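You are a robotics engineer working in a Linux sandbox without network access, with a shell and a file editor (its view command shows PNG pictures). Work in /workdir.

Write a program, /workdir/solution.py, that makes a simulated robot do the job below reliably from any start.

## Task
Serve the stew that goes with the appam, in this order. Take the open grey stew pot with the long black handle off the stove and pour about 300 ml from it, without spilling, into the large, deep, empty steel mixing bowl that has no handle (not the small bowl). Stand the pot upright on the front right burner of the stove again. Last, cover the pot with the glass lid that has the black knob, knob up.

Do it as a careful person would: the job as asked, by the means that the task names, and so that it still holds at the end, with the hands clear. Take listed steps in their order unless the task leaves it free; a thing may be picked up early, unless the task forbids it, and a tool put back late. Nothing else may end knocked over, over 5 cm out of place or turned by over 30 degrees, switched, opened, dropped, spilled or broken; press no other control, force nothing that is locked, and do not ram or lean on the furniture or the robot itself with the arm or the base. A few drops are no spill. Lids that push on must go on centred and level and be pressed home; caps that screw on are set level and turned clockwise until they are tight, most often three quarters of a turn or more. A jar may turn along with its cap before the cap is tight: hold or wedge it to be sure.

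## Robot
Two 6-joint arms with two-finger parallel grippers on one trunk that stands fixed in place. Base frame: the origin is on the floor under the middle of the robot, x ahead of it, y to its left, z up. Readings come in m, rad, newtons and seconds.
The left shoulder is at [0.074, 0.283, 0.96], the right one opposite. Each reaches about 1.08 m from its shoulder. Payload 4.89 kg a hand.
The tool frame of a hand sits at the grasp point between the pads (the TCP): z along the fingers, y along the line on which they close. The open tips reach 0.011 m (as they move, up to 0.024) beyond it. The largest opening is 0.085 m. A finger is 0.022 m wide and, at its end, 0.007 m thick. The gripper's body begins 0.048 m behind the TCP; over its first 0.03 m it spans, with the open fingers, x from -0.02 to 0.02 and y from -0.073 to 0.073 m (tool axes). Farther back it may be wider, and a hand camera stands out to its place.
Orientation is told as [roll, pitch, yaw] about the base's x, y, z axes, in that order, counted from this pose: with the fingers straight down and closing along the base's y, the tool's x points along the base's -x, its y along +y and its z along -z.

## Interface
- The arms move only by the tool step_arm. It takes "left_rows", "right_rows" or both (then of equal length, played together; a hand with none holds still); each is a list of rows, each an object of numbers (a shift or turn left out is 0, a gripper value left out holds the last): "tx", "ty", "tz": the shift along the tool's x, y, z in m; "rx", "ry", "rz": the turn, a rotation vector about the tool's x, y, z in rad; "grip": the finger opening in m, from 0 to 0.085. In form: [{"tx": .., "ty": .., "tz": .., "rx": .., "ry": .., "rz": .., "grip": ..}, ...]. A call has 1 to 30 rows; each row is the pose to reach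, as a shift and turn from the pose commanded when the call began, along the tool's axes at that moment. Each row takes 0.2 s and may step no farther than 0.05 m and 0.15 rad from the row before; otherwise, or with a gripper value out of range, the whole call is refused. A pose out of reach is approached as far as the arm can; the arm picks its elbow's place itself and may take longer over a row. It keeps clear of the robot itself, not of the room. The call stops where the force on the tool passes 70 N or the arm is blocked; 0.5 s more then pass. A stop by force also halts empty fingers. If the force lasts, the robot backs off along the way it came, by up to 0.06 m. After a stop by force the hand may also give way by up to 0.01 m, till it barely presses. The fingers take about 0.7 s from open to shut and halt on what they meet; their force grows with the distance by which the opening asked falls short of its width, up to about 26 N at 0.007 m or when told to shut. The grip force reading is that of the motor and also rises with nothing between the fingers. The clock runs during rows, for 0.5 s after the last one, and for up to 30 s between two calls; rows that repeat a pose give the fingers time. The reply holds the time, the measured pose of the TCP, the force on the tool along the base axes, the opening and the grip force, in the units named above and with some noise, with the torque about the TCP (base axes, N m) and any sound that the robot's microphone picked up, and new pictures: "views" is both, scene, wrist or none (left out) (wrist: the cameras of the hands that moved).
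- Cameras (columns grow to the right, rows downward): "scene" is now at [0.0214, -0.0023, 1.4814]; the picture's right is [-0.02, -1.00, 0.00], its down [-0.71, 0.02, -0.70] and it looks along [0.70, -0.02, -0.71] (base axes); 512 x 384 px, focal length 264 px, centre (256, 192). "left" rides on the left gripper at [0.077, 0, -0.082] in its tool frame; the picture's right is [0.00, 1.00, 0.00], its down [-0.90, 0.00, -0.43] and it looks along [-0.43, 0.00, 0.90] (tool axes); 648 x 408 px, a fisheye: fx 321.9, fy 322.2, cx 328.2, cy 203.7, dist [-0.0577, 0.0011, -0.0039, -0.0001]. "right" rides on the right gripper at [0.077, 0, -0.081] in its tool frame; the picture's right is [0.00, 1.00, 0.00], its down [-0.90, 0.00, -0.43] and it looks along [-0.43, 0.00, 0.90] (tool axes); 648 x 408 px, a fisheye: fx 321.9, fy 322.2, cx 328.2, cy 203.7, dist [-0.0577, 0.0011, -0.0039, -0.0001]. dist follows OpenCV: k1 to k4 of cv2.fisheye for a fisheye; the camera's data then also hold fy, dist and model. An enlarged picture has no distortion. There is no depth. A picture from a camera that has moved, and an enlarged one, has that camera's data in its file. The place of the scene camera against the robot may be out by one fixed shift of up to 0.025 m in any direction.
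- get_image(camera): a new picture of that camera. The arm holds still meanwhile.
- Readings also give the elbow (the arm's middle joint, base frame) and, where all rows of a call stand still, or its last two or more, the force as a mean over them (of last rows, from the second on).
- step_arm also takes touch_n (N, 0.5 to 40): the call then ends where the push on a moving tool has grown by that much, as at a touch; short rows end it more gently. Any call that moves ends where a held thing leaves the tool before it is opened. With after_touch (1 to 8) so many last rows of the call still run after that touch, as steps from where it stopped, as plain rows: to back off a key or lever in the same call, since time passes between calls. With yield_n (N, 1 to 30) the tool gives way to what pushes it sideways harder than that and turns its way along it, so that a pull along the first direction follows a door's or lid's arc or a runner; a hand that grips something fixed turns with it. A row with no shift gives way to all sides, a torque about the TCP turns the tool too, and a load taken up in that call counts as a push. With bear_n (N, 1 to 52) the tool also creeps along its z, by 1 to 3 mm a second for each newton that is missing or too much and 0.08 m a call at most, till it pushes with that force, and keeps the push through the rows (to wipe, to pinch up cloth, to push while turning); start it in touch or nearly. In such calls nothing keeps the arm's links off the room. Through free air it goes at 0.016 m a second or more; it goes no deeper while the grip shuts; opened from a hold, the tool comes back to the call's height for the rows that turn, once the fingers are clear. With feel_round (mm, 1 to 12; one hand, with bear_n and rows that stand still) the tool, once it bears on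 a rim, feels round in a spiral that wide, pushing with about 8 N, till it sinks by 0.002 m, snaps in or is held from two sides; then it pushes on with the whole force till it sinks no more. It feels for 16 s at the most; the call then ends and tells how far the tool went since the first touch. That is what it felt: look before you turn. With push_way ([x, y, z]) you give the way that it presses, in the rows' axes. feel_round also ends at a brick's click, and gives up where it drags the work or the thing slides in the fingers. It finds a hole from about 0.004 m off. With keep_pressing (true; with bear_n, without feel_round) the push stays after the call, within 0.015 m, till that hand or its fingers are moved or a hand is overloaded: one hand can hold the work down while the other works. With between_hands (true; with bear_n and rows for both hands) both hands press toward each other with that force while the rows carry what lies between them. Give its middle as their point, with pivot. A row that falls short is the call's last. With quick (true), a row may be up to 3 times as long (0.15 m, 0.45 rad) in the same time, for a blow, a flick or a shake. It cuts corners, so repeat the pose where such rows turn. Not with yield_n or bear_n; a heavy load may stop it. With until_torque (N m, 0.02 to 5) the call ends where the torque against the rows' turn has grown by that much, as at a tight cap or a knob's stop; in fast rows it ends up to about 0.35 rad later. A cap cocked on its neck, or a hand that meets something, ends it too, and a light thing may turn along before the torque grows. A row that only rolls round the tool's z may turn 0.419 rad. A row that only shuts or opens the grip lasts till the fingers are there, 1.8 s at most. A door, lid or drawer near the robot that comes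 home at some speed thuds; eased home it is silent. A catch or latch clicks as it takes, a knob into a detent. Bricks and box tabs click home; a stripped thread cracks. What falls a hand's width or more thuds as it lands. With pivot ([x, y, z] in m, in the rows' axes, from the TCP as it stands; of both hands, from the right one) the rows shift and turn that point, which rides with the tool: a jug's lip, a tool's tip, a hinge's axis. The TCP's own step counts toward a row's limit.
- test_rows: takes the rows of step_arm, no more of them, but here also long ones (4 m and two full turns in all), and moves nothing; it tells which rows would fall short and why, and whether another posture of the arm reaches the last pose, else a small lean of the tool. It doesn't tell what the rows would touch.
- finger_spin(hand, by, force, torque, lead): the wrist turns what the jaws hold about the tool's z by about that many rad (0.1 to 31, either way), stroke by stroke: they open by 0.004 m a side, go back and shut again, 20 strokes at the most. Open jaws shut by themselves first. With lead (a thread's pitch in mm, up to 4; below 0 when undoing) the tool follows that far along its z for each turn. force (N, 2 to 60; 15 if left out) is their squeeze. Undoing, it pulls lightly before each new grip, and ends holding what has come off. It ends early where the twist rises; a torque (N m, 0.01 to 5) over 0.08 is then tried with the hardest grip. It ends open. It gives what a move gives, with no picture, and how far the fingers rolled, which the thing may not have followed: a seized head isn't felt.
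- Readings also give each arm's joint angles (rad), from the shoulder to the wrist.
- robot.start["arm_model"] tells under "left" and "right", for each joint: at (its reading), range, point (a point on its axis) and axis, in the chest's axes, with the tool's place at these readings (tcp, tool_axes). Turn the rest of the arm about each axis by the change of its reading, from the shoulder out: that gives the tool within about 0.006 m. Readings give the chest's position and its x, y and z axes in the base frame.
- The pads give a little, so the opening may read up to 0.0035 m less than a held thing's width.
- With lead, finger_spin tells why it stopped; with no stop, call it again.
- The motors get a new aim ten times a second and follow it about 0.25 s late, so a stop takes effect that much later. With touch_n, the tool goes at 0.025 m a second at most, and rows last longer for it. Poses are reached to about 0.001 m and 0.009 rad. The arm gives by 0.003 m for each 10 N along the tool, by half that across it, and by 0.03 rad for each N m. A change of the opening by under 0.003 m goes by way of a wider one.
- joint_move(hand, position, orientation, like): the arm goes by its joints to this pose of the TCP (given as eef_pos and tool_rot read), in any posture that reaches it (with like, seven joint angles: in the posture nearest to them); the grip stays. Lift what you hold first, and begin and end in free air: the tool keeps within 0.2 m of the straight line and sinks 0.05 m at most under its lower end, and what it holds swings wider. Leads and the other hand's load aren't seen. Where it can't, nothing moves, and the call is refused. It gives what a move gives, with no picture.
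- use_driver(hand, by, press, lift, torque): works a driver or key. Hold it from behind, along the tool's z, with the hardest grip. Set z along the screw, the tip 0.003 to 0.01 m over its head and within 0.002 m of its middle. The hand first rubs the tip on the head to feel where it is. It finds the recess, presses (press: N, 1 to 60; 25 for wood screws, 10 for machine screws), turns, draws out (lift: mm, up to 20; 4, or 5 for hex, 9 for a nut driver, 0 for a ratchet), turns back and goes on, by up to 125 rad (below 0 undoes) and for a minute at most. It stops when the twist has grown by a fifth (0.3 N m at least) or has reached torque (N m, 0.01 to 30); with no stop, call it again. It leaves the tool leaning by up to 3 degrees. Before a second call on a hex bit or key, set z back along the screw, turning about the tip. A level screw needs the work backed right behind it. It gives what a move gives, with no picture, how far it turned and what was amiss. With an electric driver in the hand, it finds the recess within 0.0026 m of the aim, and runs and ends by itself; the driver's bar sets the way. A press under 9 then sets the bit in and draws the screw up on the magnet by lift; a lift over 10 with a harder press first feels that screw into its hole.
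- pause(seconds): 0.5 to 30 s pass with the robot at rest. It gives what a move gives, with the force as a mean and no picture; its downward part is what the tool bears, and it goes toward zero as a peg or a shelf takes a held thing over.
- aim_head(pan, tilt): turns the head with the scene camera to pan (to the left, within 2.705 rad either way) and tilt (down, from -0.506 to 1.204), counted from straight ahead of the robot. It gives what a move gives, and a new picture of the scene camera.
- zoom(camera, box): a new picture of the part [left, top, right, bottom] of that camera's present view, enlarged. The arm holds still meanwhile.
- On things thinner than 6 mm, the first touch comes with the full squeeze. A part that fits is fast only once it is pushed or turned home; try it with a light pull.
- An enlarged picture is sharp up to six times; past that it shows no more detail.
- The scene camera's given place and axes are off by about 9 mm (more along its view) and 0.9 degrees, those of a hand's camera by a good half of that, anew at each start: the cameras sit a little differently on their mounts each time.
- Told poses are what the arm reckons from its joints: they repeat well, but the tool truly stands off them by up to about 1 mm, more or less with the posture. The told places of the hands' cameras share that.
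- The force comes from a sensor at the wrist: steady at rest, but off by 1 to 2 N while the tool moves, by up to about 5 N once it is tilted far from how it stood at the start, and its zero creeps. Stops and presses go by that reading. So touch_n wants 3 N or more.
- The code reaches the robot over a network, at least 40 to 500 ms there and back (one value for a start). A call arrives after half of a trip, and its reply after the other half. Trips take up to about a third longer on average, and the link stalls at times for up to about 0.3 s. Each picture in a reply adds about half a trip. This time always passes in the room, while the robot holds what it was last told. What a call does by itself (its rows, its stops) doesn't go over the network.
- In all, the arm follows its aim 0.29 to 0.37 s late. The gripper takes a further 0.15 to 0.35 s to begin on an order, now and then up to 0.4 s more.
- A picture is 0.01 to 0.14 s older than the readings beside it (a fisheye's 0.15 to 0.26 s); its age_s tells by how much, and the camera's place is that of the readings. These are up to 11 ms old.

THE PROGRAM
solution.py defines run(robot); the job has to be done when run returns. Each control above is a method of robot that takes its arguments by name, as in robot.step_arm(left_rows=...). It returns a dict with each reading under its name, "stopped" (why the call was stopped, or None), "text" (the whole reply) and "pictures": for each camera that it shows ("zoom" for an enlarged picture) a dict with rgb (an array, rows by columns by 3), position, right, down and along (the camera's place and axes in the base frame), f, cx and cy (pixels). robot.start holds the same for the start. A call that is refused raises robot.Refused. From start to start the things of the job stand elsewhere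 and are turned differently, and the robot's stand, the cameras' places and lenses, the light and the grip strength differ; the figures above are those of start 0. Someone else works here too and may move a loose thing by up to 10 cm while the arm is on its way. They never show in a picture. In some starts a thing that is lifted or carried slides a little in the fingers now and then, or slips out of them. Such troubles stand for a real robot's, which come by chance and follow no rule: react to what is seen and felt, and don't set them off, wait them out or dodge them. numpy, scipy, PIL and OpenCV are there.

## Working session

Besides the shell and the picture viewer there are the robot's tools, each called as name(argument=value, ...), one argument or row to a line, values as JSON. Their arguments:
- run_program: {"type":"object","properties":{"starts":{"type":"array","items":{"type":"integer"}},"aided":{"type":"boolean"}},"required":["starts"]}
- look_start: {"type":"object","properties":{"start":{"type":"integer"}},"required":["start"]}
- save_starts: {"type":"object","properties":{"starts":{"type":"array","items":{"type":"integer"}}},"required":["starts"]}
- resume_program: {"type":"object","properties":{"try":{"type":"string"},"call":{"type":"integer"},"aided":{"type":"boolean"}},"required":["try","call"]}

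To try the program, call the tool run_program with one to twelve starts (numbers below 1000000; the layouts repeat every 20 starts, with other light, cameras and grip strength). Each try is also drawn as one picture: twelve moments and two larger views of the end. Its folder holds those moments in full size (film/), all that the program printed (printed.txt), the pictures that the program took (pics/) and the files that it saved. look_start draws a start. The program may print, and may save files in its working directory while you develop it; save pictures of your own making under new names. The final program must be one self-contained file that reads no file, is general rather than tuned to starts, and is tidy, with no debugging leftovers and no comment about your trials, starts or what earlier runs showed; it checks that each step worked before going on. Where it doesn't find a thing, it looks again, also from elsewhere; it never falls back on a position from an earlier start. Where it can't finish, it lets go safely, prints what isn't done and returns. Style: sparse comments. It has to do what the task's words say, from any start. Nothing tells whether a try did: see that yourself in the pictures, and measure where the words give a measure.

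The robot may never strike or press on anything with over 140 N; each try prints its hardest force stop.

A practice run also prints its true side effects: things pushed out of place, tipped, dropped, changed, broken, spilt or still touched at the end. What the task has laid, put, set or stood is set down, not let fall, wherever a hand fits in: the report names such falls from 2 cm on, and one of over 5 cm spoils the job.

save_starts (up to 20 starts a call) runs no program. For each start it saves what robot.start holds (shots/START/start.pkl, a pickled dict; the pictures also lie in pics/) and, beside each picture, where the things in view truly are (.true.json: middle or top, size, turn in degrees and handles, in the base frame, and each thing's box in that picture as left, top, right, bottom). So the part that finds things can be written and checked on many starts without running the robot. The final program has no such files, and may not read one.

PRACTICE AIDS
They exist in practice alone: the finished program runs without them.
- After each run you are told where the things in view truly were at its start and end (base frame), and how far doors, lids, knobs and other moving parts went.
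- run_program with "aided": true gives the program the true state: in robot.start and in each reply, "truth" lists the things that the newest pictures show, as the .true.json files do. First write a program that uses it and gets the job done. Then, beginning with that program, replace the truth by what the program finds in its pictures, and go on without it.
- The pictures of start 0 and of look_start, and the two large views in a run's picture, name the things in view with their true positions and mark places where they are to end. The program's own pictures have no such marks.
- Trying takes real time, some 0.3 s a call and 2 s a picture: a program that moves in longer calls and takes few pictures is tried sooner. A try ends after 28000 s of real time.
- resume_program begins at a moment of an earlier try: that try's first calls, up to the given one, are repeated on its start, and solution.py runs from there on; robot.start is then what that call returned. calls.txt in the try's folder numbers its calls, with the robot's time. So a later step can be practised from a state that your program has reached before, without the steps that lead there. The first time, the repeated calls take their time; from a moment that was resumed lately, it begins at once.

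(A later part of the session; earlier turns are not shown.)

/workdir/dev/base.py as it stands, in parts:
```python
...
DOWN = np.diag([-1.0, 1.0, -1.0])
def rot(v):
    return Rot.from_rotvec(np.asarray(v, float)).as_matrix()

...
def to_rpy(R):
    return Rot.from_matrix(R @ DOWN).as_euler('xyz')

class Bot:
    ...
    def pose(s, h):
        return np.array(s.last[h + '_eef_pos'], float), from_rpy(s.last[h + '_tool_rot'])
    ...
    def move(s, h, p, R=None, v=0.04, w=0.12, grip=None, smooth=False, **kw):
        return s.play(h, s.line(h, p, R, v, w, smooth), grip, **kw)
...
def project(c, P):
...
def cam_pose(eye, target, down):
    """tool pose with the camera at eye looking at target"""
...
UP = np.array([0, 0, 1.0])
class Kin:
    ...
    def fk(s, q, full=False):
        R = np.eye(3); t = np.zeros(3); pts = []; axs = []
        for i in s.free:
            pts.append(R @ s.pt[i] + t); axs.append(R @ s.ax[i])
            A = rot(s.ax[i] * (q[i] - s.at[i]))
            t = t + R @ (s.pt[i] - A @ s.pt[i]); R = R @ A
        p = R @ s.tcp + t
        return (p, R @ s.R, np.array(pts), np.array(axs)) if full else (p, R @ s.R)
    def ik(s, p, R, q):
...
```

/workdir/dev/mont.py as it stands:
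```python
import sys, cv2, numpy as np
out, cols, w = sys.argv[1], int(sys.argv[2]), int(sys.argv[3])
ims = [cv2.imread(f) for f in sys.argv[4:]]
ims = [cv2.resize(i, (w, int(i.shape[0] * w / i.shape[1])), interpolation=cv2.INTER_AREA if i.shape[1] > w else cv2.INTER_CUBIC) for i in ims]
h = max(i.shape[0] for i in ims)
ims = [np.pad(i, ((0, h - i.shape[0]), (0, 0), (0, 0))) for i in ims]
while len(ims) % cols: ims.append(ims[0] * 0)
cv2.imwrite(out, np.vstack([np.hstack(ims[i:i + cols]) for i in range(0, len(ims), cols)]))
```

View /tmp/m.png

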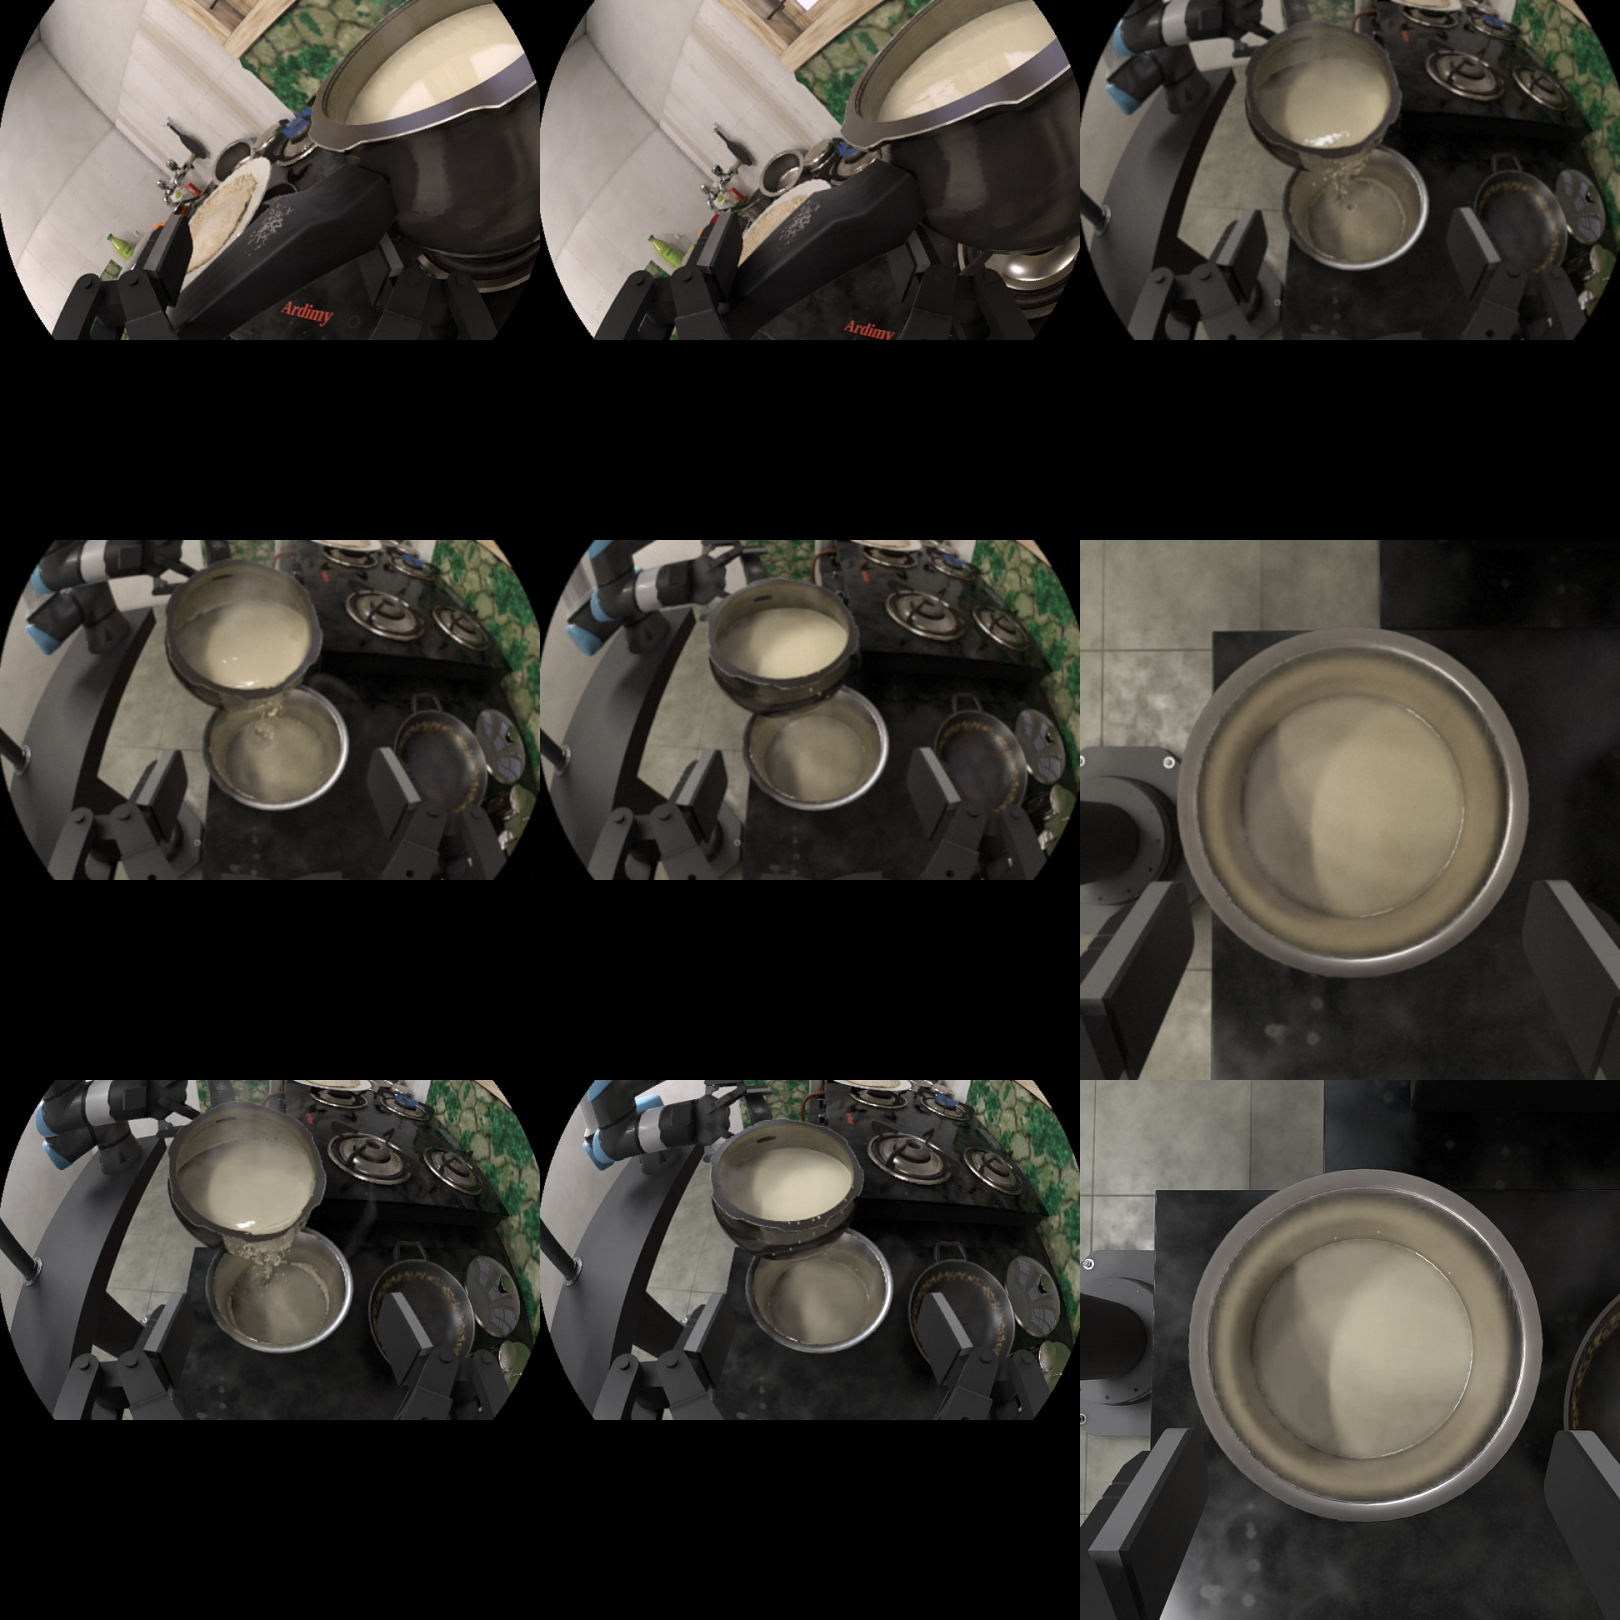

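```bash
cd /workdir; cat > /tmp/k.py <<'EOF'
import sys; sys.path.insert(0,'/workdir/dev')
from base import *
S=pickle.load(open('/workdir/shots/0/start.pkl','rb'))
for h in ('left','right'):
    m=S['arm_model'][h]; print(h, np.array(m['point']), np.array(m['axis']), np.array(m['range']))
KL,KR=Kin(S,'left'),Kin(S,'right')
def tool(az,lean,roll):
    return rot(UP*np.radians(az))@rot([0,-np.radians(lean),0])@rot(UP*np.radians(roll))@DOWN
def track(K,q,p0,R0,p,R,n=12):
    rv=Rot.from_matrix(R@R0.T).as_rotvec()
    for a in np.arange(1,n+1)/n:
        q=K.ik(p0+(p-p0)*a,rot(rv*a)@R0,q)
        if q is None: return None
    return q
for C in ([0.827,0.343,1.032],[0.777,0.343,1.032],[0.727,0.243,1.032]):
    C=np.array(C); print('pot',C)
    for lean in (0,15,25):
      for roll in (-90,0,90):
        R=tool(0,lean,roll); p=C-R[:,2]*0.17
        q=np.array(S['left_joint angles']); p0,R0=KL.fk(q)
        print(' L',lean,roll,track(KL,q,p0,R0,p,R))
    T=C+np.array([0.015,0.007,0]); az=np.degrees(np.arctan2(T[1]+0.283,T[0]-0.074))
    for lean in (40,50,55,60,65):
      for dz in (0.04,0.08):
        R=tool(az,lean,0); p=T+UP*dz
        q=np.array(S['right_joint angles']); p0,R0=KR.fk(q)
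        print(' R',lean,dz,track(KR,q,p0,R0,p,R))
EOF
python /tmp/k.py
```

```text
left [[ 0.06    0.42    0.    ]
 [ 0.0744  0.2827  0.    ]
 [ 0.0744  0.2827  0.    ]
 [-0.0288  0.4037  0.4154]
 [ 0.3424  0.4425  0.5354]
 [ 0.3556  0.3162  0.5354]
 [ 0.4551  0.3266  0.4354]] [[ 0.      0.     -1.    ]
 [-0.104   0.9946  0.    ]
 [ 0.      0.      0.    ]
 [-0.104   0.9946  0.    ]
 [ 0.104  -0.9946  0.    ]
 [ 0.9946  0.104   0.0004]
 [-0.0004 -0.0001  1.    ]] [[-2.9671  2.9671]
 [-1.6581  1.9548]
 [ 0.      0.    ]
 [ 0.0349  2.8623]
 [-1.1519  4.7648]
 [-2.9671  2.9671]
 [-3.0543  3.0543]]
right [[ 0.06   -0.42    0.    ]
 [-0.0176 -0.3059  0.    ]
 [-0.0176 -0.3059  0.    ]
 [ 0.0565 -0.4139  0.425 ]
 [ 0.3751 -0.1974  0.4977]
 [ 0.3037 -0.0924  0.4977]
 [ 0.3865 -0.0362  0.3977]] [[ 0.      0.      1.    ]
 [-0.5621  0.8271  0.    ]
 [ 0.      0.      0.    ]
 [-0.5621  0.8271  0.    ]
 [ 0.5621 -0.8271  0.    ]
 [-0.8271 -0.5621  0.0001]
 [ 0.0004 -0.0007 -1.    ]] [[-2.9671  2.9671]
 [-1.6581  1.9548]
 [ 0.      0.    ]
 [ 0.0349  2.8623]
 [-1.1519  4.7648]
 [-2.9671  2.9671]
 [-3.0543  3.0543]]
pot [0.827 0.343 1.032]
 L 0 -90 None
 L 0 0 None
 L 0 90 None
 L 15 -90 [-0.0868  0.4009  0.      1.0346  1.6965  1.5483 -1.6547]
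 L 15 0 [-0.0869  0.401   0.      1.0344  1.6964  1.5483 -0.084 ]
 L 15 90 [-0.087   0.4008  0.      1.0348  1.6966  1.5483  1.4867]
 L 25 -90 [-0.0968  0.237   0.      1.3588  2.0305  1.5299 -1.6587]
 L 25 0 [-0.0969  0.2371  0.      1.3587  2.0304  1.5298 -0.088 ]
 L 25 90 [-0.097   0.2369  0.      1.359   2.0305  1.5298  1.4828]
 R 40 0.04 None
 R 40 0.08 None
 R 50 0.04 None
 R 50 0.08 None
 R 55 0.04 None
 R 55 0.08 None
 R 60 0.04 None
 R 60 0.08 None
 R 65 0.04 None
 R 65 0.08 None
pot [0.777 0.343 1.032]
 L 0 -90 [-0.0799  0.5983  0.      0.6269  1.2254  1.5707 -1.6507]
 L 0 0 [-0.08    0.5985  0.      0.6267  1.2253  1.5707 -0.08  ]
 L 0 90 [-0.08    0.5982  0.      0.6271  1.2255  1.5707  1.4907]
 L 15 -90 [-0.094   0.2692  0.      1.2134  1.7435  1.5464 -1.6617]
 L 15 0 [-0.0941  0.2693  0.      1.2133  1.7434  1.5464 -0.091 ]
 L 15 90 [-0.0942  0.2691  0.      1.2136  1.7435  1.5464  1.4797]
 L 25 -90 [-0.1059  0.1159  0.      1.5029  2.0531  1.5261 -1.6669]
 L 25 0 [-0.106   0.116   0.      1.5027  2.053   1.526  -0.0962]
 L 25 90 [-0.1061  0.1158  0.      1.503   2.0531  1.526   1.4745]
 R 40 0.04 None
 R 40 0.08 None
 R 50 0.04 None
 R 50 0.08 None
 R 55 0.04 [ 0.6755  1.2907  0.      0.1485  2.3987  1.5323 -0.027 ]
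 R 55 0.08 None
 R 60 0.04 [ 0.6749  1.2333  0.      0.3228  2.6029  1.5295 -0.0238]
 R 60 0.08 [ 0.6748  1.2664  0.      0.1532  2.4664  1.5295 -0.0238]
 R 65 0.04 [ 0.6743  1.2227  0.      0.4023  2.7591  1.5271 -0.0204]
 R 65 0.08 [ 0.6743  1.2213  0.      0.3031  2.6585  1.5271 -0.0204]
pot [0.727 0.243 1.032]
 L 0 -90 [ 0.0641  0.4903  0.      0.7986  1.289   1.5707 -1.5068]
 L 0 0 [0.064  0.4904 0.     0.7985 1.289  1.5707 0.0639]
 L 0 90 [0.0639 0.4901 0.     0.7989 1.2891 1.5707 1.6347]
 L 15 -90 [ 0.076   0.1996  0.      1.3007  1.7615  1.5904 -1.4974]
 L 15 0 [0.0759 0.1997 0.     1.3006 1.7615 1.5904 0.0733]
 L 15 90 [0.0758 0.1995 0.     1.3009 1.7616 1.5904 1.644 ]
 L 25 -90 [ 0.0862  0.0563  0.      1.5683  2.0595  1.6071 -1.4927]
 L 25 0 [0.086  0.0563 0.     1.5682 2.0595 1.6071 0.078 ]
 L 25 90 [0.086  0.0561 0.     1.5685 2.0596 1.607  1.6487]
 R 40 0.04 [ 0.6287  0.8656  0.      0.8133  2.3766  1.5421 -0.0343]
 R 40 0.08 [ 0.6287  0.8574  0.      0.726   2.2812  1.5421 -0.0343]
 R 50 0.04 [ 0.6269  0.8352  0.      0.9783  2.6856  1.5352 -0.0299]
 R 50 0.08 [ 0.6269  0.8121  0.      0.9159  2.6002  1.5352 -0.0299]
 R 55 0.04 [ 0.6261  0.8355  0.      1.0361  2.8311  1.5321 -0.0271]
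 R 55 0.08 [ 0.6261  0.8069  0.      0.9826  2.7489  1.5321 -0.0271]
 R 60 0.04 [ 0.6254  0.8446  0.      1.0799  2.9712  1.5292 -0.024 ]
 R 60 0.08 [ 0.6254  0.8112  0.      1.034   2.892   1.5292 -0.024 ]
 R 65 0.04 [ 0.6247  0.8616  0.      1.1103  3.106   1.5267 -0.0206]
 R 65 0.08 [ 0.6247  0.824   0.      1.0714  3.0295  1.5267 -0.0206]
```

```bash
cd /workdir/runs/002_start0; python ../../dev/mont.py /tmp/m.png 3 500 l1z.png l2z.png l4z.png lid0z.png lid1z.png bowl0z.png
```

```text
(no output)
```

View /tmp/m.png

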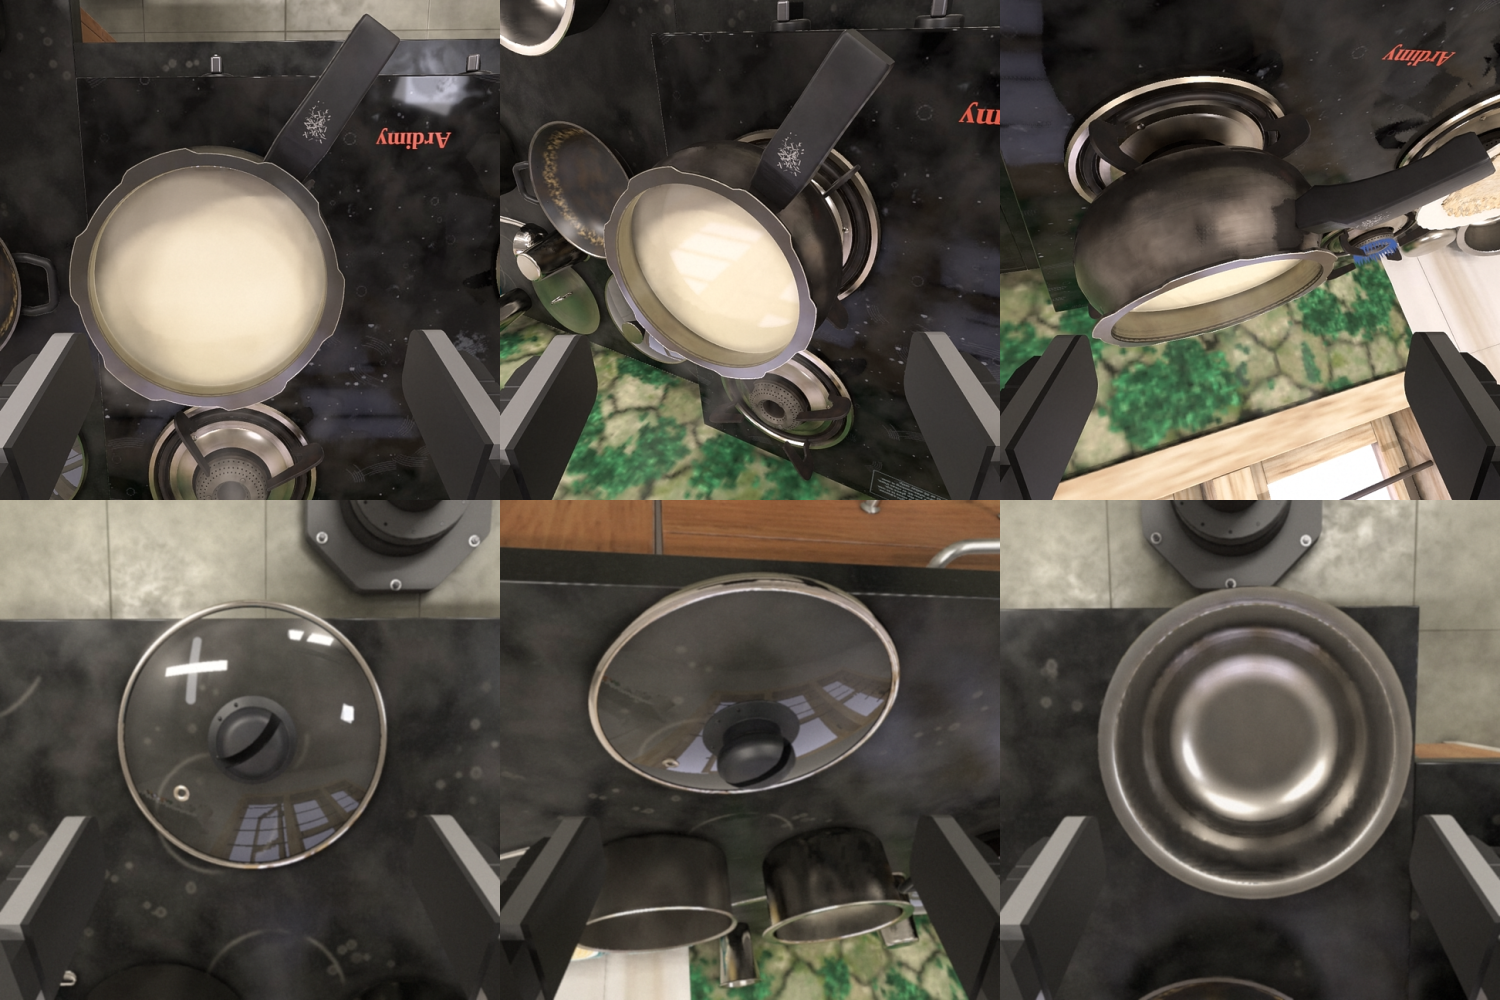

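```bash
cd /workdir; cat > dev/e13.py <<'EOF'
FLIP = [[-0.1, -0.1, 0, 1.6, 1.3, 0.6, -0.3], [-0.1, -0.1, 0, 1.6, 1.0, 0.25, -0.3], [-0.1, -0.1, 0, 1.6, 0.8, -0.25, -0.3], [-0.1, -0.1, 0, 1.6, 0.4, -0.25, -0.3],
        [-0.1, -0.1, 0, 1.6, 0.0, -0.5, -0.3], [-0.1, -0.1, 0, 1.6, 0.0, -1.0, -0.3], [-0.1, -0.1, 0, 1.6, 0.0, -1.6, -0.5], [0.1, 0, 0, 1.6, 0.0, -2.2, -0.7]]
def tool(az, lean, roll=0):
    return rot(UP * np.radians(az)) @ rot([0, -np.radians(lean), 0]) @ rot(UP * np.radians(roll)) @ DOWN
def run(robot):
    b = Bot(robot); K = Kin(robot.start, 'left')
    S = {h: (dict(robot.start['pictures'][h]), b.pose(h)) for h in ('left', 'right')}
    out = {}
    def cam(h):
        c, (p0, R0) = S[h]; p, R = b.pose(h); A = R @ R0.T
        return dict(c, position=p + A @ (c['position'] - p0), right=A @ c['right'], down=A @ c['down'], along=A @ c['along'])
    def shot(h, name, centre=None, r=None):
        if centre is None: rep = robot.get_image(camera=h); c = rep['pictures'][h]
        else:
            c = cam(h); u = project(c, centre); a = c['f'] * np.arctan(r / np.linalg.norm(centre - c['position']))
            box = [int(max(0, u[0] - a)), int(max(0, u[1] - a)), int(min(648, u[0] + a)), int(min(408, u[1] + a))]
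            rep = robot.zoom(camera=h, box=box); c = dict(rep['pictures']['zoom'], box=box)
        out[name] = dict(c, truth=rep.get('truth'), tool=b.pose(h) if h != 'scene' else None)
    T = {x['name']: np.array(x['centre']) for x in robot.start['truth']}
    B, L = T['steel mixing bowl'], T['large glass lid']; B[2] = 0.893; L[2] = 0.81
    C = T['stew pot'] + [0.034, -0.011, 0.047]; d = np.array([-0.833, 0.553, 0])
    b.move('left', [0.6, 0.33, 1.3], tool(0, 5)); shot('left', 'lsurvey')
    b.move('right', [0.45, -0.25, 1.27], DOWN); shot('right', 'rsurvey')
    b.move('right', L + [0, 0, 0.2]); shot('right', 'lid', L, 0.14)
    b.move('right', B + [0, 0, 0.2]); shot('right', 'bowl', B, 0.14)
    b.move('right', *cam_pose(B + np.array([0.0, -0.19, 0.33]), B + np.array([0.04, 0.1, 0.05]), [0, -1, 0]))
    shot('right', 'watch'); shot('right', 'watchpot', C - [0, 0, 0.03], 0.17)
    for roll in (-90, 0, 90):
        R = tool(0, 15, roll)
        b.move('left', C + 0.04 * d - R[:, 2] * 0.17, R); shot('left', f'top{roll}', C + 0.05 * d, 0.16)
    b.move('left', [0.5, 0.35, 1.3], DOWN)
    b.move('right', [0.35, -0.45, 1.25], DOWN)
    for q in FLIP:
        p, R = K.fk(np.array(q, float))
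        b.last = robot.joint_move(hand='left', position=p.tolist(), orientation=to_rpy(R).tolist(), like=q); b.cmd['left'] = (p, R)
    print(b.cmd['left'][0], b.cmd['left'][1].round(2).tolist())
    R = tool(5, 82, 0); R = R @ rot([0, 0, np.pi])
    if R[2, 0] < 0: R = R @ rot([0, 0, np.pi])
    b.move('left', C + np.array([-0.18, 0.0, 0.085]), R); shot('left', 'side', C + 0.03 * d - [0, 0, 0.04], 0.17)
    print(b.last['left_joint angles'])
    robot.aim_head(pan=0, tilt=0.8); shot('scene', 'head')
    pickle.dump(out, open('data.pkl', 'wb'))
EOF
cat dev/base.py dev/e13.py > solution.py; python - <<'EOF'
import pickle
for i in range(0,20,3):
    S=pickle.load(open(f'/workdir/shots/{i}/start.pkl','rb')); print(i,S['left_eef_pos'],S['left_tool_rot'],S['right_eef_pos'],S['right_tool_rot'],S['head pan, tilt'],S['pictures']['left']['f'],S['pictures']['left']['cx'],S['pictures']['left']['rgb'].shape)
EOF
```

```text
0 [0.4552, 0.3266, 1.2533] [0.0, 0.0, 0.0] [0.3865, -0.0365, 1.2157] [0.0, 0.0, 0.0] [-0.021, 0.794] 321.9 328.2 (408, 648, 3)
3 [0.4815, 0.2869, 1.2591] [0.0, 0.0, -0.002] [0.3598, -0.1454, 1.2814] [0.003, 0.0, 0.0] [-0.187, 0.953] 321.9 328.2 (408, 648, 3)
6 [0.3977, 0.2587, 1.2828] [0.0, 0.0, 0.0] [0.4554, -0.1317, 1.2212] [0.0, 0.0, 0.0] [-0.017, 0.693] 321.9 328.2 (408, 648, 3)
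9 [0.5597, 0.3093, 1.1978] [0.0, 0.0, -0.001] [0.3843, -0.0498, 1.2664] [0.0, 0.0, 0.002] [0.096, 0.703] 321.9 328.2 (408, 648, 3)
12 [0.5708, 0.3954, 1.2086] [-0.002, -0.002, -0.002] [0.3802, -0.0798, 1.2575] [0.0, -0.002, -0.002] [0.026, 0.813] 321.9 328.2 (408, 648, 3)
15 [0.3649, 0.1327, 1.2638] [0.0, 0.0, 0.0] [0.435, -0.1893, 1.2512] [-0.002, 0.0, -0.002] [-0.176, 0.593] 321.9 328.2 (408, 648, 3)
18 [0.3882, 0.2722, 1.2908] [0.0, 0.0, 0.0] [0.3782, -0.0879, 1.2459] [0.0, 0.0, 0.0] [0.077, 0.681] 321.9 328.2 (408, 648, 3)
```

run_program(
  starts=[0,1,3,4,5,8,12,15],
  aided=true,
)

```text
start 0: the program ran to its end; ended at 58 s after 31 calls; force stops 0; side effects: none; picture: runs/020_start0/film.png
truly, at the start (base frame, m): stew pot middle [0.743, 0.354, 0.985], turned -90.0 degrees; steel mixing bowl middle [0.545, 0.046, 0.847], turned 88.0 degrees; large glass lid middle [0.531, -0.365, 0.829], turned -78.0 degrees; front right burner knob middle [0.616, 0.34, 0.854], turned to 0.0 degrees (shut 0.0, open 150.0)
truly, at the end (base frame, m): stew pot middle [0.743, 0.354, 0.985], turned -90.0 degrees; steel mixing bowl middle [0.545, 0.046, 0.847], turned 88.0 degrees; large glass lid middle [0.531, -0.365, 0.829], turned -78.0 degrees; front right burner knob middle [0.616, 0.34, 0.854], turned to 0.0 degrees (shut 0.0, open 150.0); pan support middle [0.792, 0.35, 0.917], turned -44.0 degrees; burner head middle [0.792, 0.35, 0.909], turned 48.0 degrees; back right burner knob middle [0.616, 0.46, 0.854], turned to 0.0 degrees (shut 0.0, open 150.0); back left burner knob middle [0.616, 0.59, 0.854], turned to 150.0 degrees (shut 0.0, open 150.0); fluted dinner plate middle [0.758, 0.721, 0.949], turned -90.0 degrees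; appam pancake middle [0.756, 0.725, 0.948]
truly, parts that move: front right burner knob turns from 0 (shut) to 150 (open) degrees: 0 at the start, 0 to 0 on the way, 0 at the end; top drawer slides from 0 (shut) to 475 (open) mm: 0 at the start, 0 to 0 on the way, 0 at the end; back right burner knob turns from 0 (shut) to 150 (open) degrees: 0 at the start, 0 to 0 on the way, 0 at the end; back left burner knob turns from 0 (shut) to 150 (open) degrees: 150 at the start, 150 to 150 on the way, 150 at the end
[0.6427 0.37   1.2679] [[0.35, 0.37, 0.86], [-0.56, -0.66, 0.5], [0.75, -0.66, -0.02]]
[-0.124, -0.173, 0.0, 2.075, 0.19, -1.536, -0.007]

start 1: the program ran to its end; ended at 48 s after 31 calls; force stops 0; side effects: none; picture: runs/020_start1/film.png
truly, at the start (base frame, m): stew pot middle [0.793, 0.305, 0.985], turned -90.0 degrees; steel mixing bowl middle [0.606, -0.114, 0.847], turned -113.0 degrees; large glass lid middle [0.592, -0.423, 0.829], turned -170.0 degrees; front right burner knob middle [0.666, 0.29, 0.854], turned to 0.0 degrees (shut 0.0, open 150.0); back right burner knob middle [0.666, 0.41, 0.854], turned to 0.0 degrees (shut 0.0, open 150.0)
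truly, at the end (base frame, m): stew pot middle [0.793, 0.305, 0.985], turned -90.0 degrees; steel mixing bowl middle [0.606, -0.114, 0.847], turned -113.0 degrees; large glass lid middle [0.592, -0.423, 0.829], turned -170.0 degrees; front right burner knob middle [0.666, 0.29, 0.854], turned to 0.0 degrees (shut 0.0, open 150.0); pan support middle [0.842, 0.3, 0.917], turned -44.0 degrees; burner head middle [0.842, 0.3, 0.909], turned 48.0 degrees; back right burner knob middle [0.666, 0.41, 0.854], turned to 0.0 degrees (shut 0.0, open 150.0); back left burner knob middle [0.666, 0.54, 0.854], turned to 150.0 degrees (shut 0.0, open 150.0); fluted dinner plate middle [0.808, 0.671, 0.949], turned -90.0 degrees; appam pancake middle [0.806, 0.675, 0.948]
truly, parts that move: front right burner knob turns from 0 (shut) to 150 (open) degrees: 0 at the start, 0 to 0 on the way, 0 at the end; back right burner knob turns from 0 (shut) to 150 (open) degrees: 0 at the start, 0 to 0 on the way, 0 at the end; top drawer slides from 0 (shut) to 475 (open) mm: 0 at the start, 0 to 0 on the way, 0 at the end; back left burner knob turns from 0 (shut) to 150 (open) degrees: 150 at the start, 150 to 150 on the way, 150 at the end
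[0.6424 0.3703 1.2679] [[0.35, 0.37, 0.86], [-0.56, -0.66, 0.51], [0.75, -0.66, -0.02]]
[0.038, 0.0, 0.0, 1.922, 0.209, -1.695, 0.019]

start 3: the program ran to its end; ended at 48 s after 31 calls; force stops 0; side effects: none; picture: runs/020_start3/film.png
truly, at the start (base frame, m): stew pot middle [0.693, 0.255, 0.985], turned -90.0 degrees; steel mixing bowl middle [0.547, -0.04, 0.847], turned -12.0 degrees; large glass lid middle [0.507, -0.485, 0.829], turned 158.0 degrees; front right burner knob middle [0.566, 0.24, 0.854], turned to 0.0 degrees (shut 0.0, open 150.0); back right burner knob middle [0.566, 0.36, 0.854], turned to 0.0 degrees (shut 0.0, open 150.0); pan support middle [0.742, 0.25, 0.917], turned -44.0 degrees
truly, at the end (base frame, m): stew pot middle [0.693, 0.255, 0.985], turned -90.0 degrees; steel mixing bowl middle [0.547, -0.04, 0.847], turned -12.0 degrees; large glass lid middle [0.507, -0.485, 0.829], turned 158.0 degrees; front right burner knob middle [0.566, 0.24, 0.854], turned to 0.0 degrees (shut 0.0, open 150.0); pan support middle [0.742, 0.25, 0.917], turned -44.0 degrees; burner head middle [0.742, 0.25, 0.909], turned 48.0 degrees; back right burner knob middle [0.566, 0.36, 0.854], turned to 0.0 degrees (shut 0.0, open 150.0); back left burner knob middle [0.566, 0.49, 0.854], turned to 150.0 degrees (shut 0.0, open 150.0); fluted dinner plate middle [0.708, 0.621, 0.949], turned -90.0 degrees; appam pancake middle [0.706, 0.625, 0.948]
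truly, parts that move: front right burner knob turns from 0 (shut) to 150 (open) degrees: 0 at the start, 0 to 0 on the way, 0 at the end; back right burner knob turns from 0 (shut) to 150 (open) degrees: 0 at the start, 0 to 0 on the way, 0 at the end; top drawer slides from 0 (shut) to 475 (open) mm: 0 at the start, 0 to 0 on the way, 0 at the end; back left burner knob turns from 0 (shut) to 150 (open) degrees: 150 at the start, 150 to 150 on the way, 150 at the end
[0.6424 0.3701 1.268 ] [[0.35, 0.37, 0.86], [-0.56, -0.66, 0.5], [0.75, -0.66, -0.02]]
[0.236, -0.161, 0.0, 2.07, 0.192, -1.892, 0.047]

start 4: the program ran to its end; ended at 59 s after 31 calls; force stops 0; side effects: none; picture: runs/020_start4/film.png
truly, at the start (base frame, m): stew pot middle [0.793, 0.255, 0.985], turned -90.0 degrees; steel mixing bowl middle [0.609, -0.071, 0.847], turned -122.0 degrees; large glass lid middle [0.638, -0.324, 0.829], turned -88.0 degrees; front right burner knob middle [0.666, 0.24, 0.854], turned to 0.0 degrees (shut 0.0, open 150.0); back right burner knob middle [0.666, 0.36, 0.854], turned to 0.0 degrees (shut 0.0, open 150.0); pan support middle [0.842, 0.25, 0.917], turned -44.0 degrees
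truly, at the end (base frame, m): stew pot middle [0.793, 0.255, 0.985], turned -90.0 degrees; steel mixing bowl middle [0.609, -0.071, 0.847], turned -122.0 degrees; large glass lid middle [0.638, -0.324, 0.829], turned -88.0 degrees; front right burner knob middle [0.666, 0.24, 0.854], turned to 0.0 degrees (shut 0.0, open 150.0); pan support middle [0.842, 0.25, 0.917], turned -44.0 degrees; burner head middle [0.842, 0.25, 0.909], turned 48.0 degrees; back right burner knob middle [0.666, 0.36, 0.854], turned to 0.0 degrees (shut 0.0, open 150.0); back left burner knob middle [0.666, 0.49, 0.854], turned to 150.0 degrees (shut 0.0, open 150.0); fluted dinner plate middle [0.808, 0.621, 0.949], turned -90.0 degrees; appam pancake middle [0.806, 0.625, 0.948]
truly, parts that move: front right burner knob turns from 0 (shut) to 150 (open) degrees: 0 at the start, 0 to 0 on the way, 0 at the end; back right burner knob turns from 0 (shut) to 150 (open) degrees: 0 at the start, 0 to 0 on the way, 0 at the end; top drawer slides from 0 (shut) to 475 (open) mm: 0 at the start, 0 to 0 on the way, 0 at the end; back left burner knob turns from 0 (shut) to 150 (open) degrees: 150 at the start, 150 to 150 on the way, 150 at the end
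[0.6425 0.3699 1.2678] [[0.35, 0.37, 0.86], [-0.56, -0.66, 0.5], [0.75, -0.66, -0.02]]
[0.176, 0.056, 0.0, 1.868, 0.211, -1.836, 0.037]

start 5: the program ran to its end; ended at 46 s after 31 calls; force stops 0; side effects: none; picture: runs/020_start5/film.png
truly, at the start (base frame, m): stew pot middle [0.693, 0.305, 0.985], turned -90.0 degrees; steel mixing bowl middle [0.494, -0.013, 0.847], turned -84.0 degrees; large glass lid middle [0.49, -0.304, 0.829], turned 28.0 degrees; front right burner knob middle [0.566, 0.29, 0.854], turned to 0.0 degrees (shut 0.0, open 150.0); back right burner knob middle [0.566, 0.41, 0.854], turned to 0.0 degrees (shut 0.0, open 150.0); pan support middle [0.742, 0.3, 0.917], turned -44.0 degrees; burner head middle [0.742, 0.3, 0.909], turned 48.0 degrees
truly, at the end (base frame, m): stew pot middle [0.693, 0.305, 0.985], turned -90.0 degrees; steel mixing bowl middle [0.494, -0.013, 0.847], turned -84.0 degrees; large glass lid middle [0.49, -0.304, 0.829], turned 28.0 degrees; front right burner knob middle [0.566, 0.29, 0.854], turned to 0.0 degrees (shut 0.0, open 150.0); pan support middle [0.742, 0.3, 0.917], turned -44.0 degrees; burner head middle [0.742, 0.3, 0.909], turned 48.0 degrees; back right burner knob middle [0.566, 0.41, 0.854], turned to 0.0 degrees (shut 0.0, open 150.0); back left burner knob middle [0.566, 0.54, 0.854], turned to 150.0 degrees (shut 0.0, open 150.0); fluted dinner plate middle [0.708, 0.671, 0.949], turned -90.0 degrees; appam pancake middle [0.706, 0.675, 0.948]
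truly, parts that move: front right burner knob turns from 0 (shut) to 150 (open) degrees: 0 at the start, 0 to 0 on the way, 0 at the end; back right burner knob turns from 0 (shut) to 150 (open) degrees: 0 at the start, 0 to 0 on the way, 0 at the end; top drawer slides from 0 (shut) to 475 (open) mm: 0 at the start, 0 to 0 on the way, 0 at the end; back left burner knob turns from 0 (shut) to 150 (open) degrees: 150 at the start, 150 to 150 on the way, 150 at the end
[0.6424 0.3699 1.268 ] [[0.35, 0.37, 0.86], [-0.56, -0.66, 0.5], [0.75, -0.66, -0.02]]
[0.051, -0.244, 0.0, 2.138, 0.187, -1.707, 0.017]

start 8: the program ran to its end; ended at 56 s after 31 calls; force stops 0; side effects: none; picture: runs/020_start8/film.png
truly, at the start (base frame, m): stew pot middle [0.793, 0.304, 0.985], turned -90.0 degrees; steel mixing bowl middle [0.619, -0.044, 0.847], turned 87.0 degrees; large glass lid middle [0.603, -0.271, 0.829], turned -95.0 degrees; front right burner knob middle [0.666, 0.29, 0.854], turned to 0.0 degrees (shut 0.0, open 150.0); back right burner knob middle [0.666, 0.41, 0.854], turned to 0.0 degrees (shut 0.0, open 150.0)
truly, at the end (base frame, m): stew pot middle [0.793, 0.304, 0.985], turned -90.0 degrees; steel mixing bowl middle [0.619, -0.044, 0.847], turned 87.0 degrees; large glass lid middle [0.603, -0.271, 0.829], turned -95.0 degrees; front right burner knob middle [0.666, 0.29, 0.854], turned to 0.0 degrees (shut 0.0, open 150.0); pan support middle [0.842, 0.3, 0.917], turned -44.0 degrees; burner head middle [0.842, 0.3, 0.909], turned 48.0 degrees; back right burner knob middle [0.666, 0.41, 0.854], turned to 0.0 degrees (shut 0.0, open 150.0); back left burner knob middle [0.666, 0.54, 0.854], turned to 150.0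 degrees (shut 0.0, open 150.0); fluted dinner plate middle [0.808, 0.671, 0.949], turned -90.0 degrees; appam pancake middle [0.806, 0.675, 0.948]
truly, parts that move: front right burner knob turns from 0 (shut) to 150 (open) degrees: 0 at the start, 0 to 0 on the way, 0 at the end; back right burner knob turns from 0 (shut) to 150 (open) degrees: 0 at the start, 0 to 0 on the way, 0 at the end; top drawer slides from 0 (shut) to 475 (open) mm: 0 at the start, 0 to 0 on the way, 0 at the end; back left burner knob turns from 0 (shut) to 150 (open) degrees: 150 at the start, 150 to 150 on the way, 150 at the end
[0.6424 0.37   1.2678] [[0.35, 0.37, 0.86], [-0.56, -0.66, 0.5], [0.75, -0.66, -0.02]]
[0.04, 0.0, 0.0, 1.923, 0.211, -1.698, 0.017]

start 12: the program ran to its end; ended at 46 s after 31 calls; force stops 0; side effects: none; picture: runs/020_start12/film.png
truly, at the start (base frame, m): stew pot middle [0.693, 0.354, 0.985], turned -90.0 degrees; steel mixing bowl middle [0.509, 0.049, 0.847], turned 168.0 degrees; large glass lid middle [0.514, -0.362, 0.829], turned 11.0 degrees; pan support middle [0.742, 0.35, 0.917], turned -44.0 degrees; burner head middle [0.742, 0.35, 0.909], turned 48.0 degrees; front right burner knob middle [0.566, 0.34, 0.854], turned to 0.0 degrees (shut 0.0, open 150.0); back right burner knob middle [0.566, 0.46, 0.854], turned to 0.0 degrees (shut 0.0, open 150.0); back left burner knob middle [0.566, 0.59, 0.854], turned to 150.0 degrees (shut 0.0, open 150.0); fluted dinner plate middle [0.708, 0.721, 0.949], turned -90.0 degrees; appam pancake middle [0.706, 0.725, 0.948]
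truly, at the end (base frame, m): stew pot middle [0.693, 0.354, 0.985], turned -90.0 degrees; steel mixing bowl middle [0.509, 0.049, 0.847], turned 168.0 degrees; large glass lid middle [0.514, -0.362, 0.829], turned 11.0 degrees; front right burner knob middle [0.566, 0.34, 0.854], turned to 0.0 degrees (shut 0.0, open 150.0); pan support middle [0.742, 0.35, 0.917], turned -44.0 degrees; burner head middle [0.742, 0.35, 0.909], turned 48.0 degrees; back right burner knob middle [0.566, 0.46, 0.854], turned to 0.0 degrees (shut 0.0, open 150.0); back left burner knob middle [0.566, 0.59, 0.854], turned to 150.0 degrees (shut 0.0, open 150.0); fluted dinner plate middle [0.708, 0.721, 0.949], turned -90.0 degrees; appam pancake middle [0.706, 0.725, 0.948]
truly, parts that move: front right burner knob turns from 0 (shut) to 150 (open) degrees: 0 at the start, 0 to 0 on the way, 0 at the end; back right burner knob turns from 0 (shut) to 150 (open) degrees: 0 at the start, 0 to 0 on the way, 0 at the end; back left burner knob turns from 0 (shut) to 150 (open) degrees: 150 at the start, 150 to 150 on the way, 150 at the end; top drawer slides from 0 (shut) to 475 (open) mm: 0 at the start, 0 to 0 on the way, 0 at the end
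[0.6425 0.3701 1.268 ] [[0.35, 0.37, 0.86], [-0.56, -0.66, 0.5], [0.75, -0.66, -0.02]]
[-0.148, -0.312, 0.0, 2.18, 0.157, -1.51, -0.007]

start 15: the program ran to its end; ended at 60 s after 31 calls; force stops 0; side effects: none; picture: runs/020_start15/film.png
truly, at the start (base frame, m): stew pot middle [0.743, 0.254, 0.985], turned -90.0 degrees; steel mixing bowl middle [0.571, -0.129, 0.847], turned 87.0 degrees; large glass lid middle [0.547, -0.566, 0.829], turned -47.0 degrees
truly, at the end (base frame, m): stew pot middle [0.743, 0.254, 0.985], turned -90.0 degrees; steel mixing bowl middle [0.571, -0.129, 0.847], turned 87.0 degrees; large glass lid middle [0.547, -0.566, 0.829], turned -47.0 degrees; front right burner knob middle [0.616, 0.24, 0.854], turned to 0.0 degrees (shut 0.0, open 150.0); pan support middle [0.792, 0.25, 0.917], turned -44.0 degrees; burner head middle [0.792, 0.25, 0.909], turned 48.0 degrees; back right burner knob middle [0.616, 0.36, 0.854], turned to 0.0 degrees (shut 0.0, open 150.0); back left burner knob middle [0.616, 0.49, 0.854], turned to 150.0 degrees (shut 0.0, open 150.0); fluted dinner plate middle [0.758, 0.621, 0.949], turned -90.0 degrees; appam pancake middle [0.756, 0.625, 0.948]
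truly, parts that move: back right burner knob turns from 0 (shut) to 150 (open) degrees: 0 at the start, 0 to 0 on the way, 0 at the end; front right burner knob turns from 0 (shut) to 150 (open) degrees: 0 at the start, 0 to 0 on the way, 0 at the end; top drawer slides from 0 (shut) to 475 (open) mm: 0 at the start, 0 to 0 on the way, 0 at the end; back left burner knob turns from 0 (shut) to 150 (open) degrees: 150 at the start, 150 to 150 on the way, 150 at the end
[0.6424 0.3697 1.2677] [[0.35, 0.37, 0.86], [-0.56, -0.66, 0.5], [0.75, -0.66, -0.02]]
[0.206, -0.049, 0.0, 1.972, 0.206, -1.866, 0.045]
```

```bash
cd /workdir; python - <<'EOF'
import pickle, cv2, numpy as np
rows=[]
for s in (0,4,12,15):
    D=pickle.load(open(f'runs/020_start{s}/data.pkl','rb'))
    if s==0: print({k:(v['rgb'].shape, round(v['f'])) for k,v in D.items()})
    ims=[cv2.resize(D[k]['rgb'][:,:,::-1],(320,320),interpolation=cv2.INTER_AREA) for k in ('top-90','top0','top90','side','watchpot')]
    rows.append(np.hstack(ims))
cv2.imwrite('/tmp/m.png',np.vstack(rows))
EOF
```

```text
{'lsurvey': ((408, 648, 3), 322), 'rsurvey': ((408, 648, 3), 322), 'lid': ((648, 648, 3), 540), 'bowl': ((648, 648, 3), 540), 'watch': ((408, 648, 3), 322), 'watchpot': ((648, 648, 3), 760), 'top-90': ((648, 648, 3), 407), 'top0': ((648, 648, 3), 406), 'top90': ((648, 648, 3), 412), 'side': ((648, 648, 3), 466), 'head': ((384, 512, 3), 264)}
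```

View /tmp/m.png

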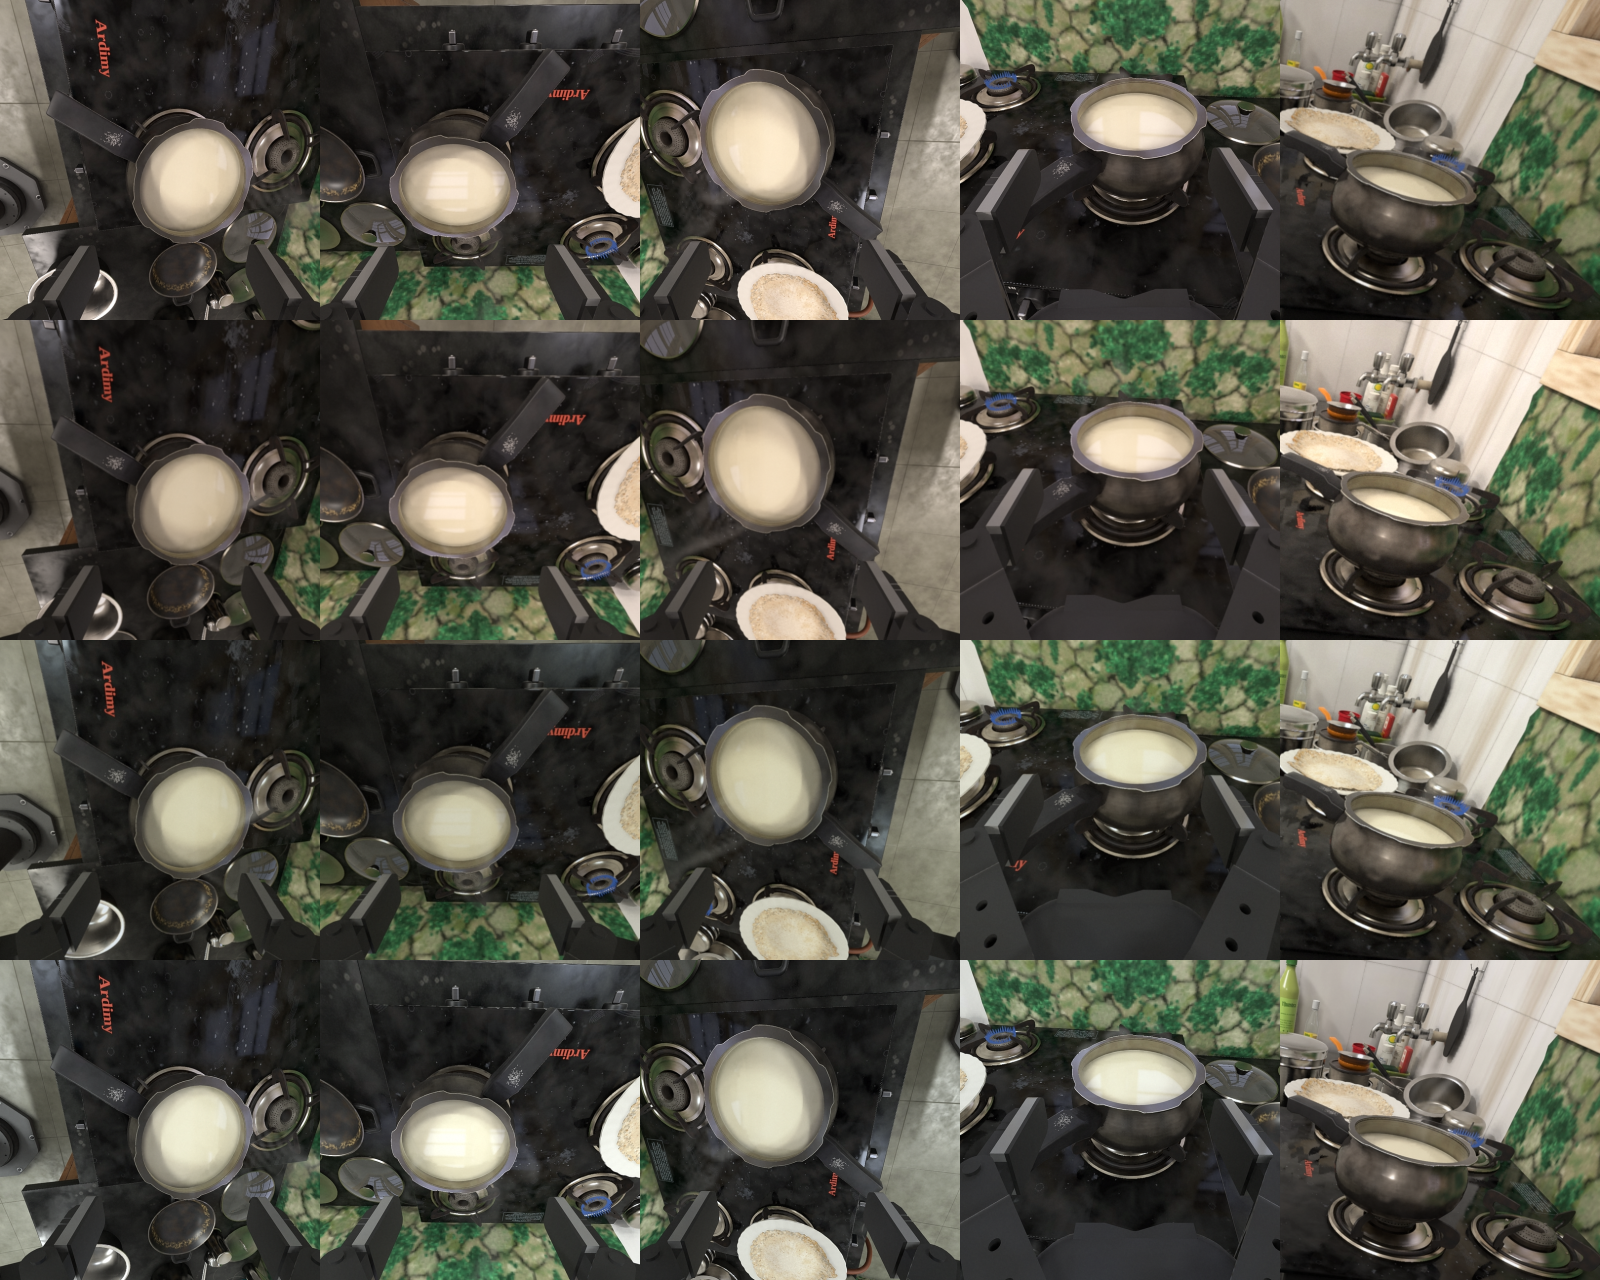

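```bash
cd /workdir; cat > /tmp/a.py <<'EOF'
import sys; sys.path.insert(0,'/workdir/dev')
from base import *
def sample(c,P,img=None):
    u=project(c,P).astype(np.float32)
    return cv2.remap(c['rgb'] if img is None else img,u[...,0],u[...,1],cv2.INTER_LINEAR)
rows=[]
for s in (0,12):
    D=pickle.load(open(f'/workdir/runs/020_start{s}/data.pkl','rb'))
    T={x['name']:np.array(x['centre']) for x in D['head']['truth']}
    C=T['stew pot']+[0.034,-0.011,0.047]
    a=np.linspace(0,2*np.pi,1400); r=np.linspace(0.065,0.098,110)
    P=C+r[:,None,None]*np.stack([np.cos(a),np.sin(a),0*a],-1)
    for k in ('top-90','top0','top90','side','watchpot'):
        im=sample(D[k],P); rows.append((255*(im/255.)**0.7).astype(np.uint8)); rows.append(np.full((3,1400,3),255,np.uint8))
cv2.imwrite('/tmp/m.png',np.vstack(rows)[:,:,::-1])
EOF
python /tmp/a.py
```

```text
(no output)
```

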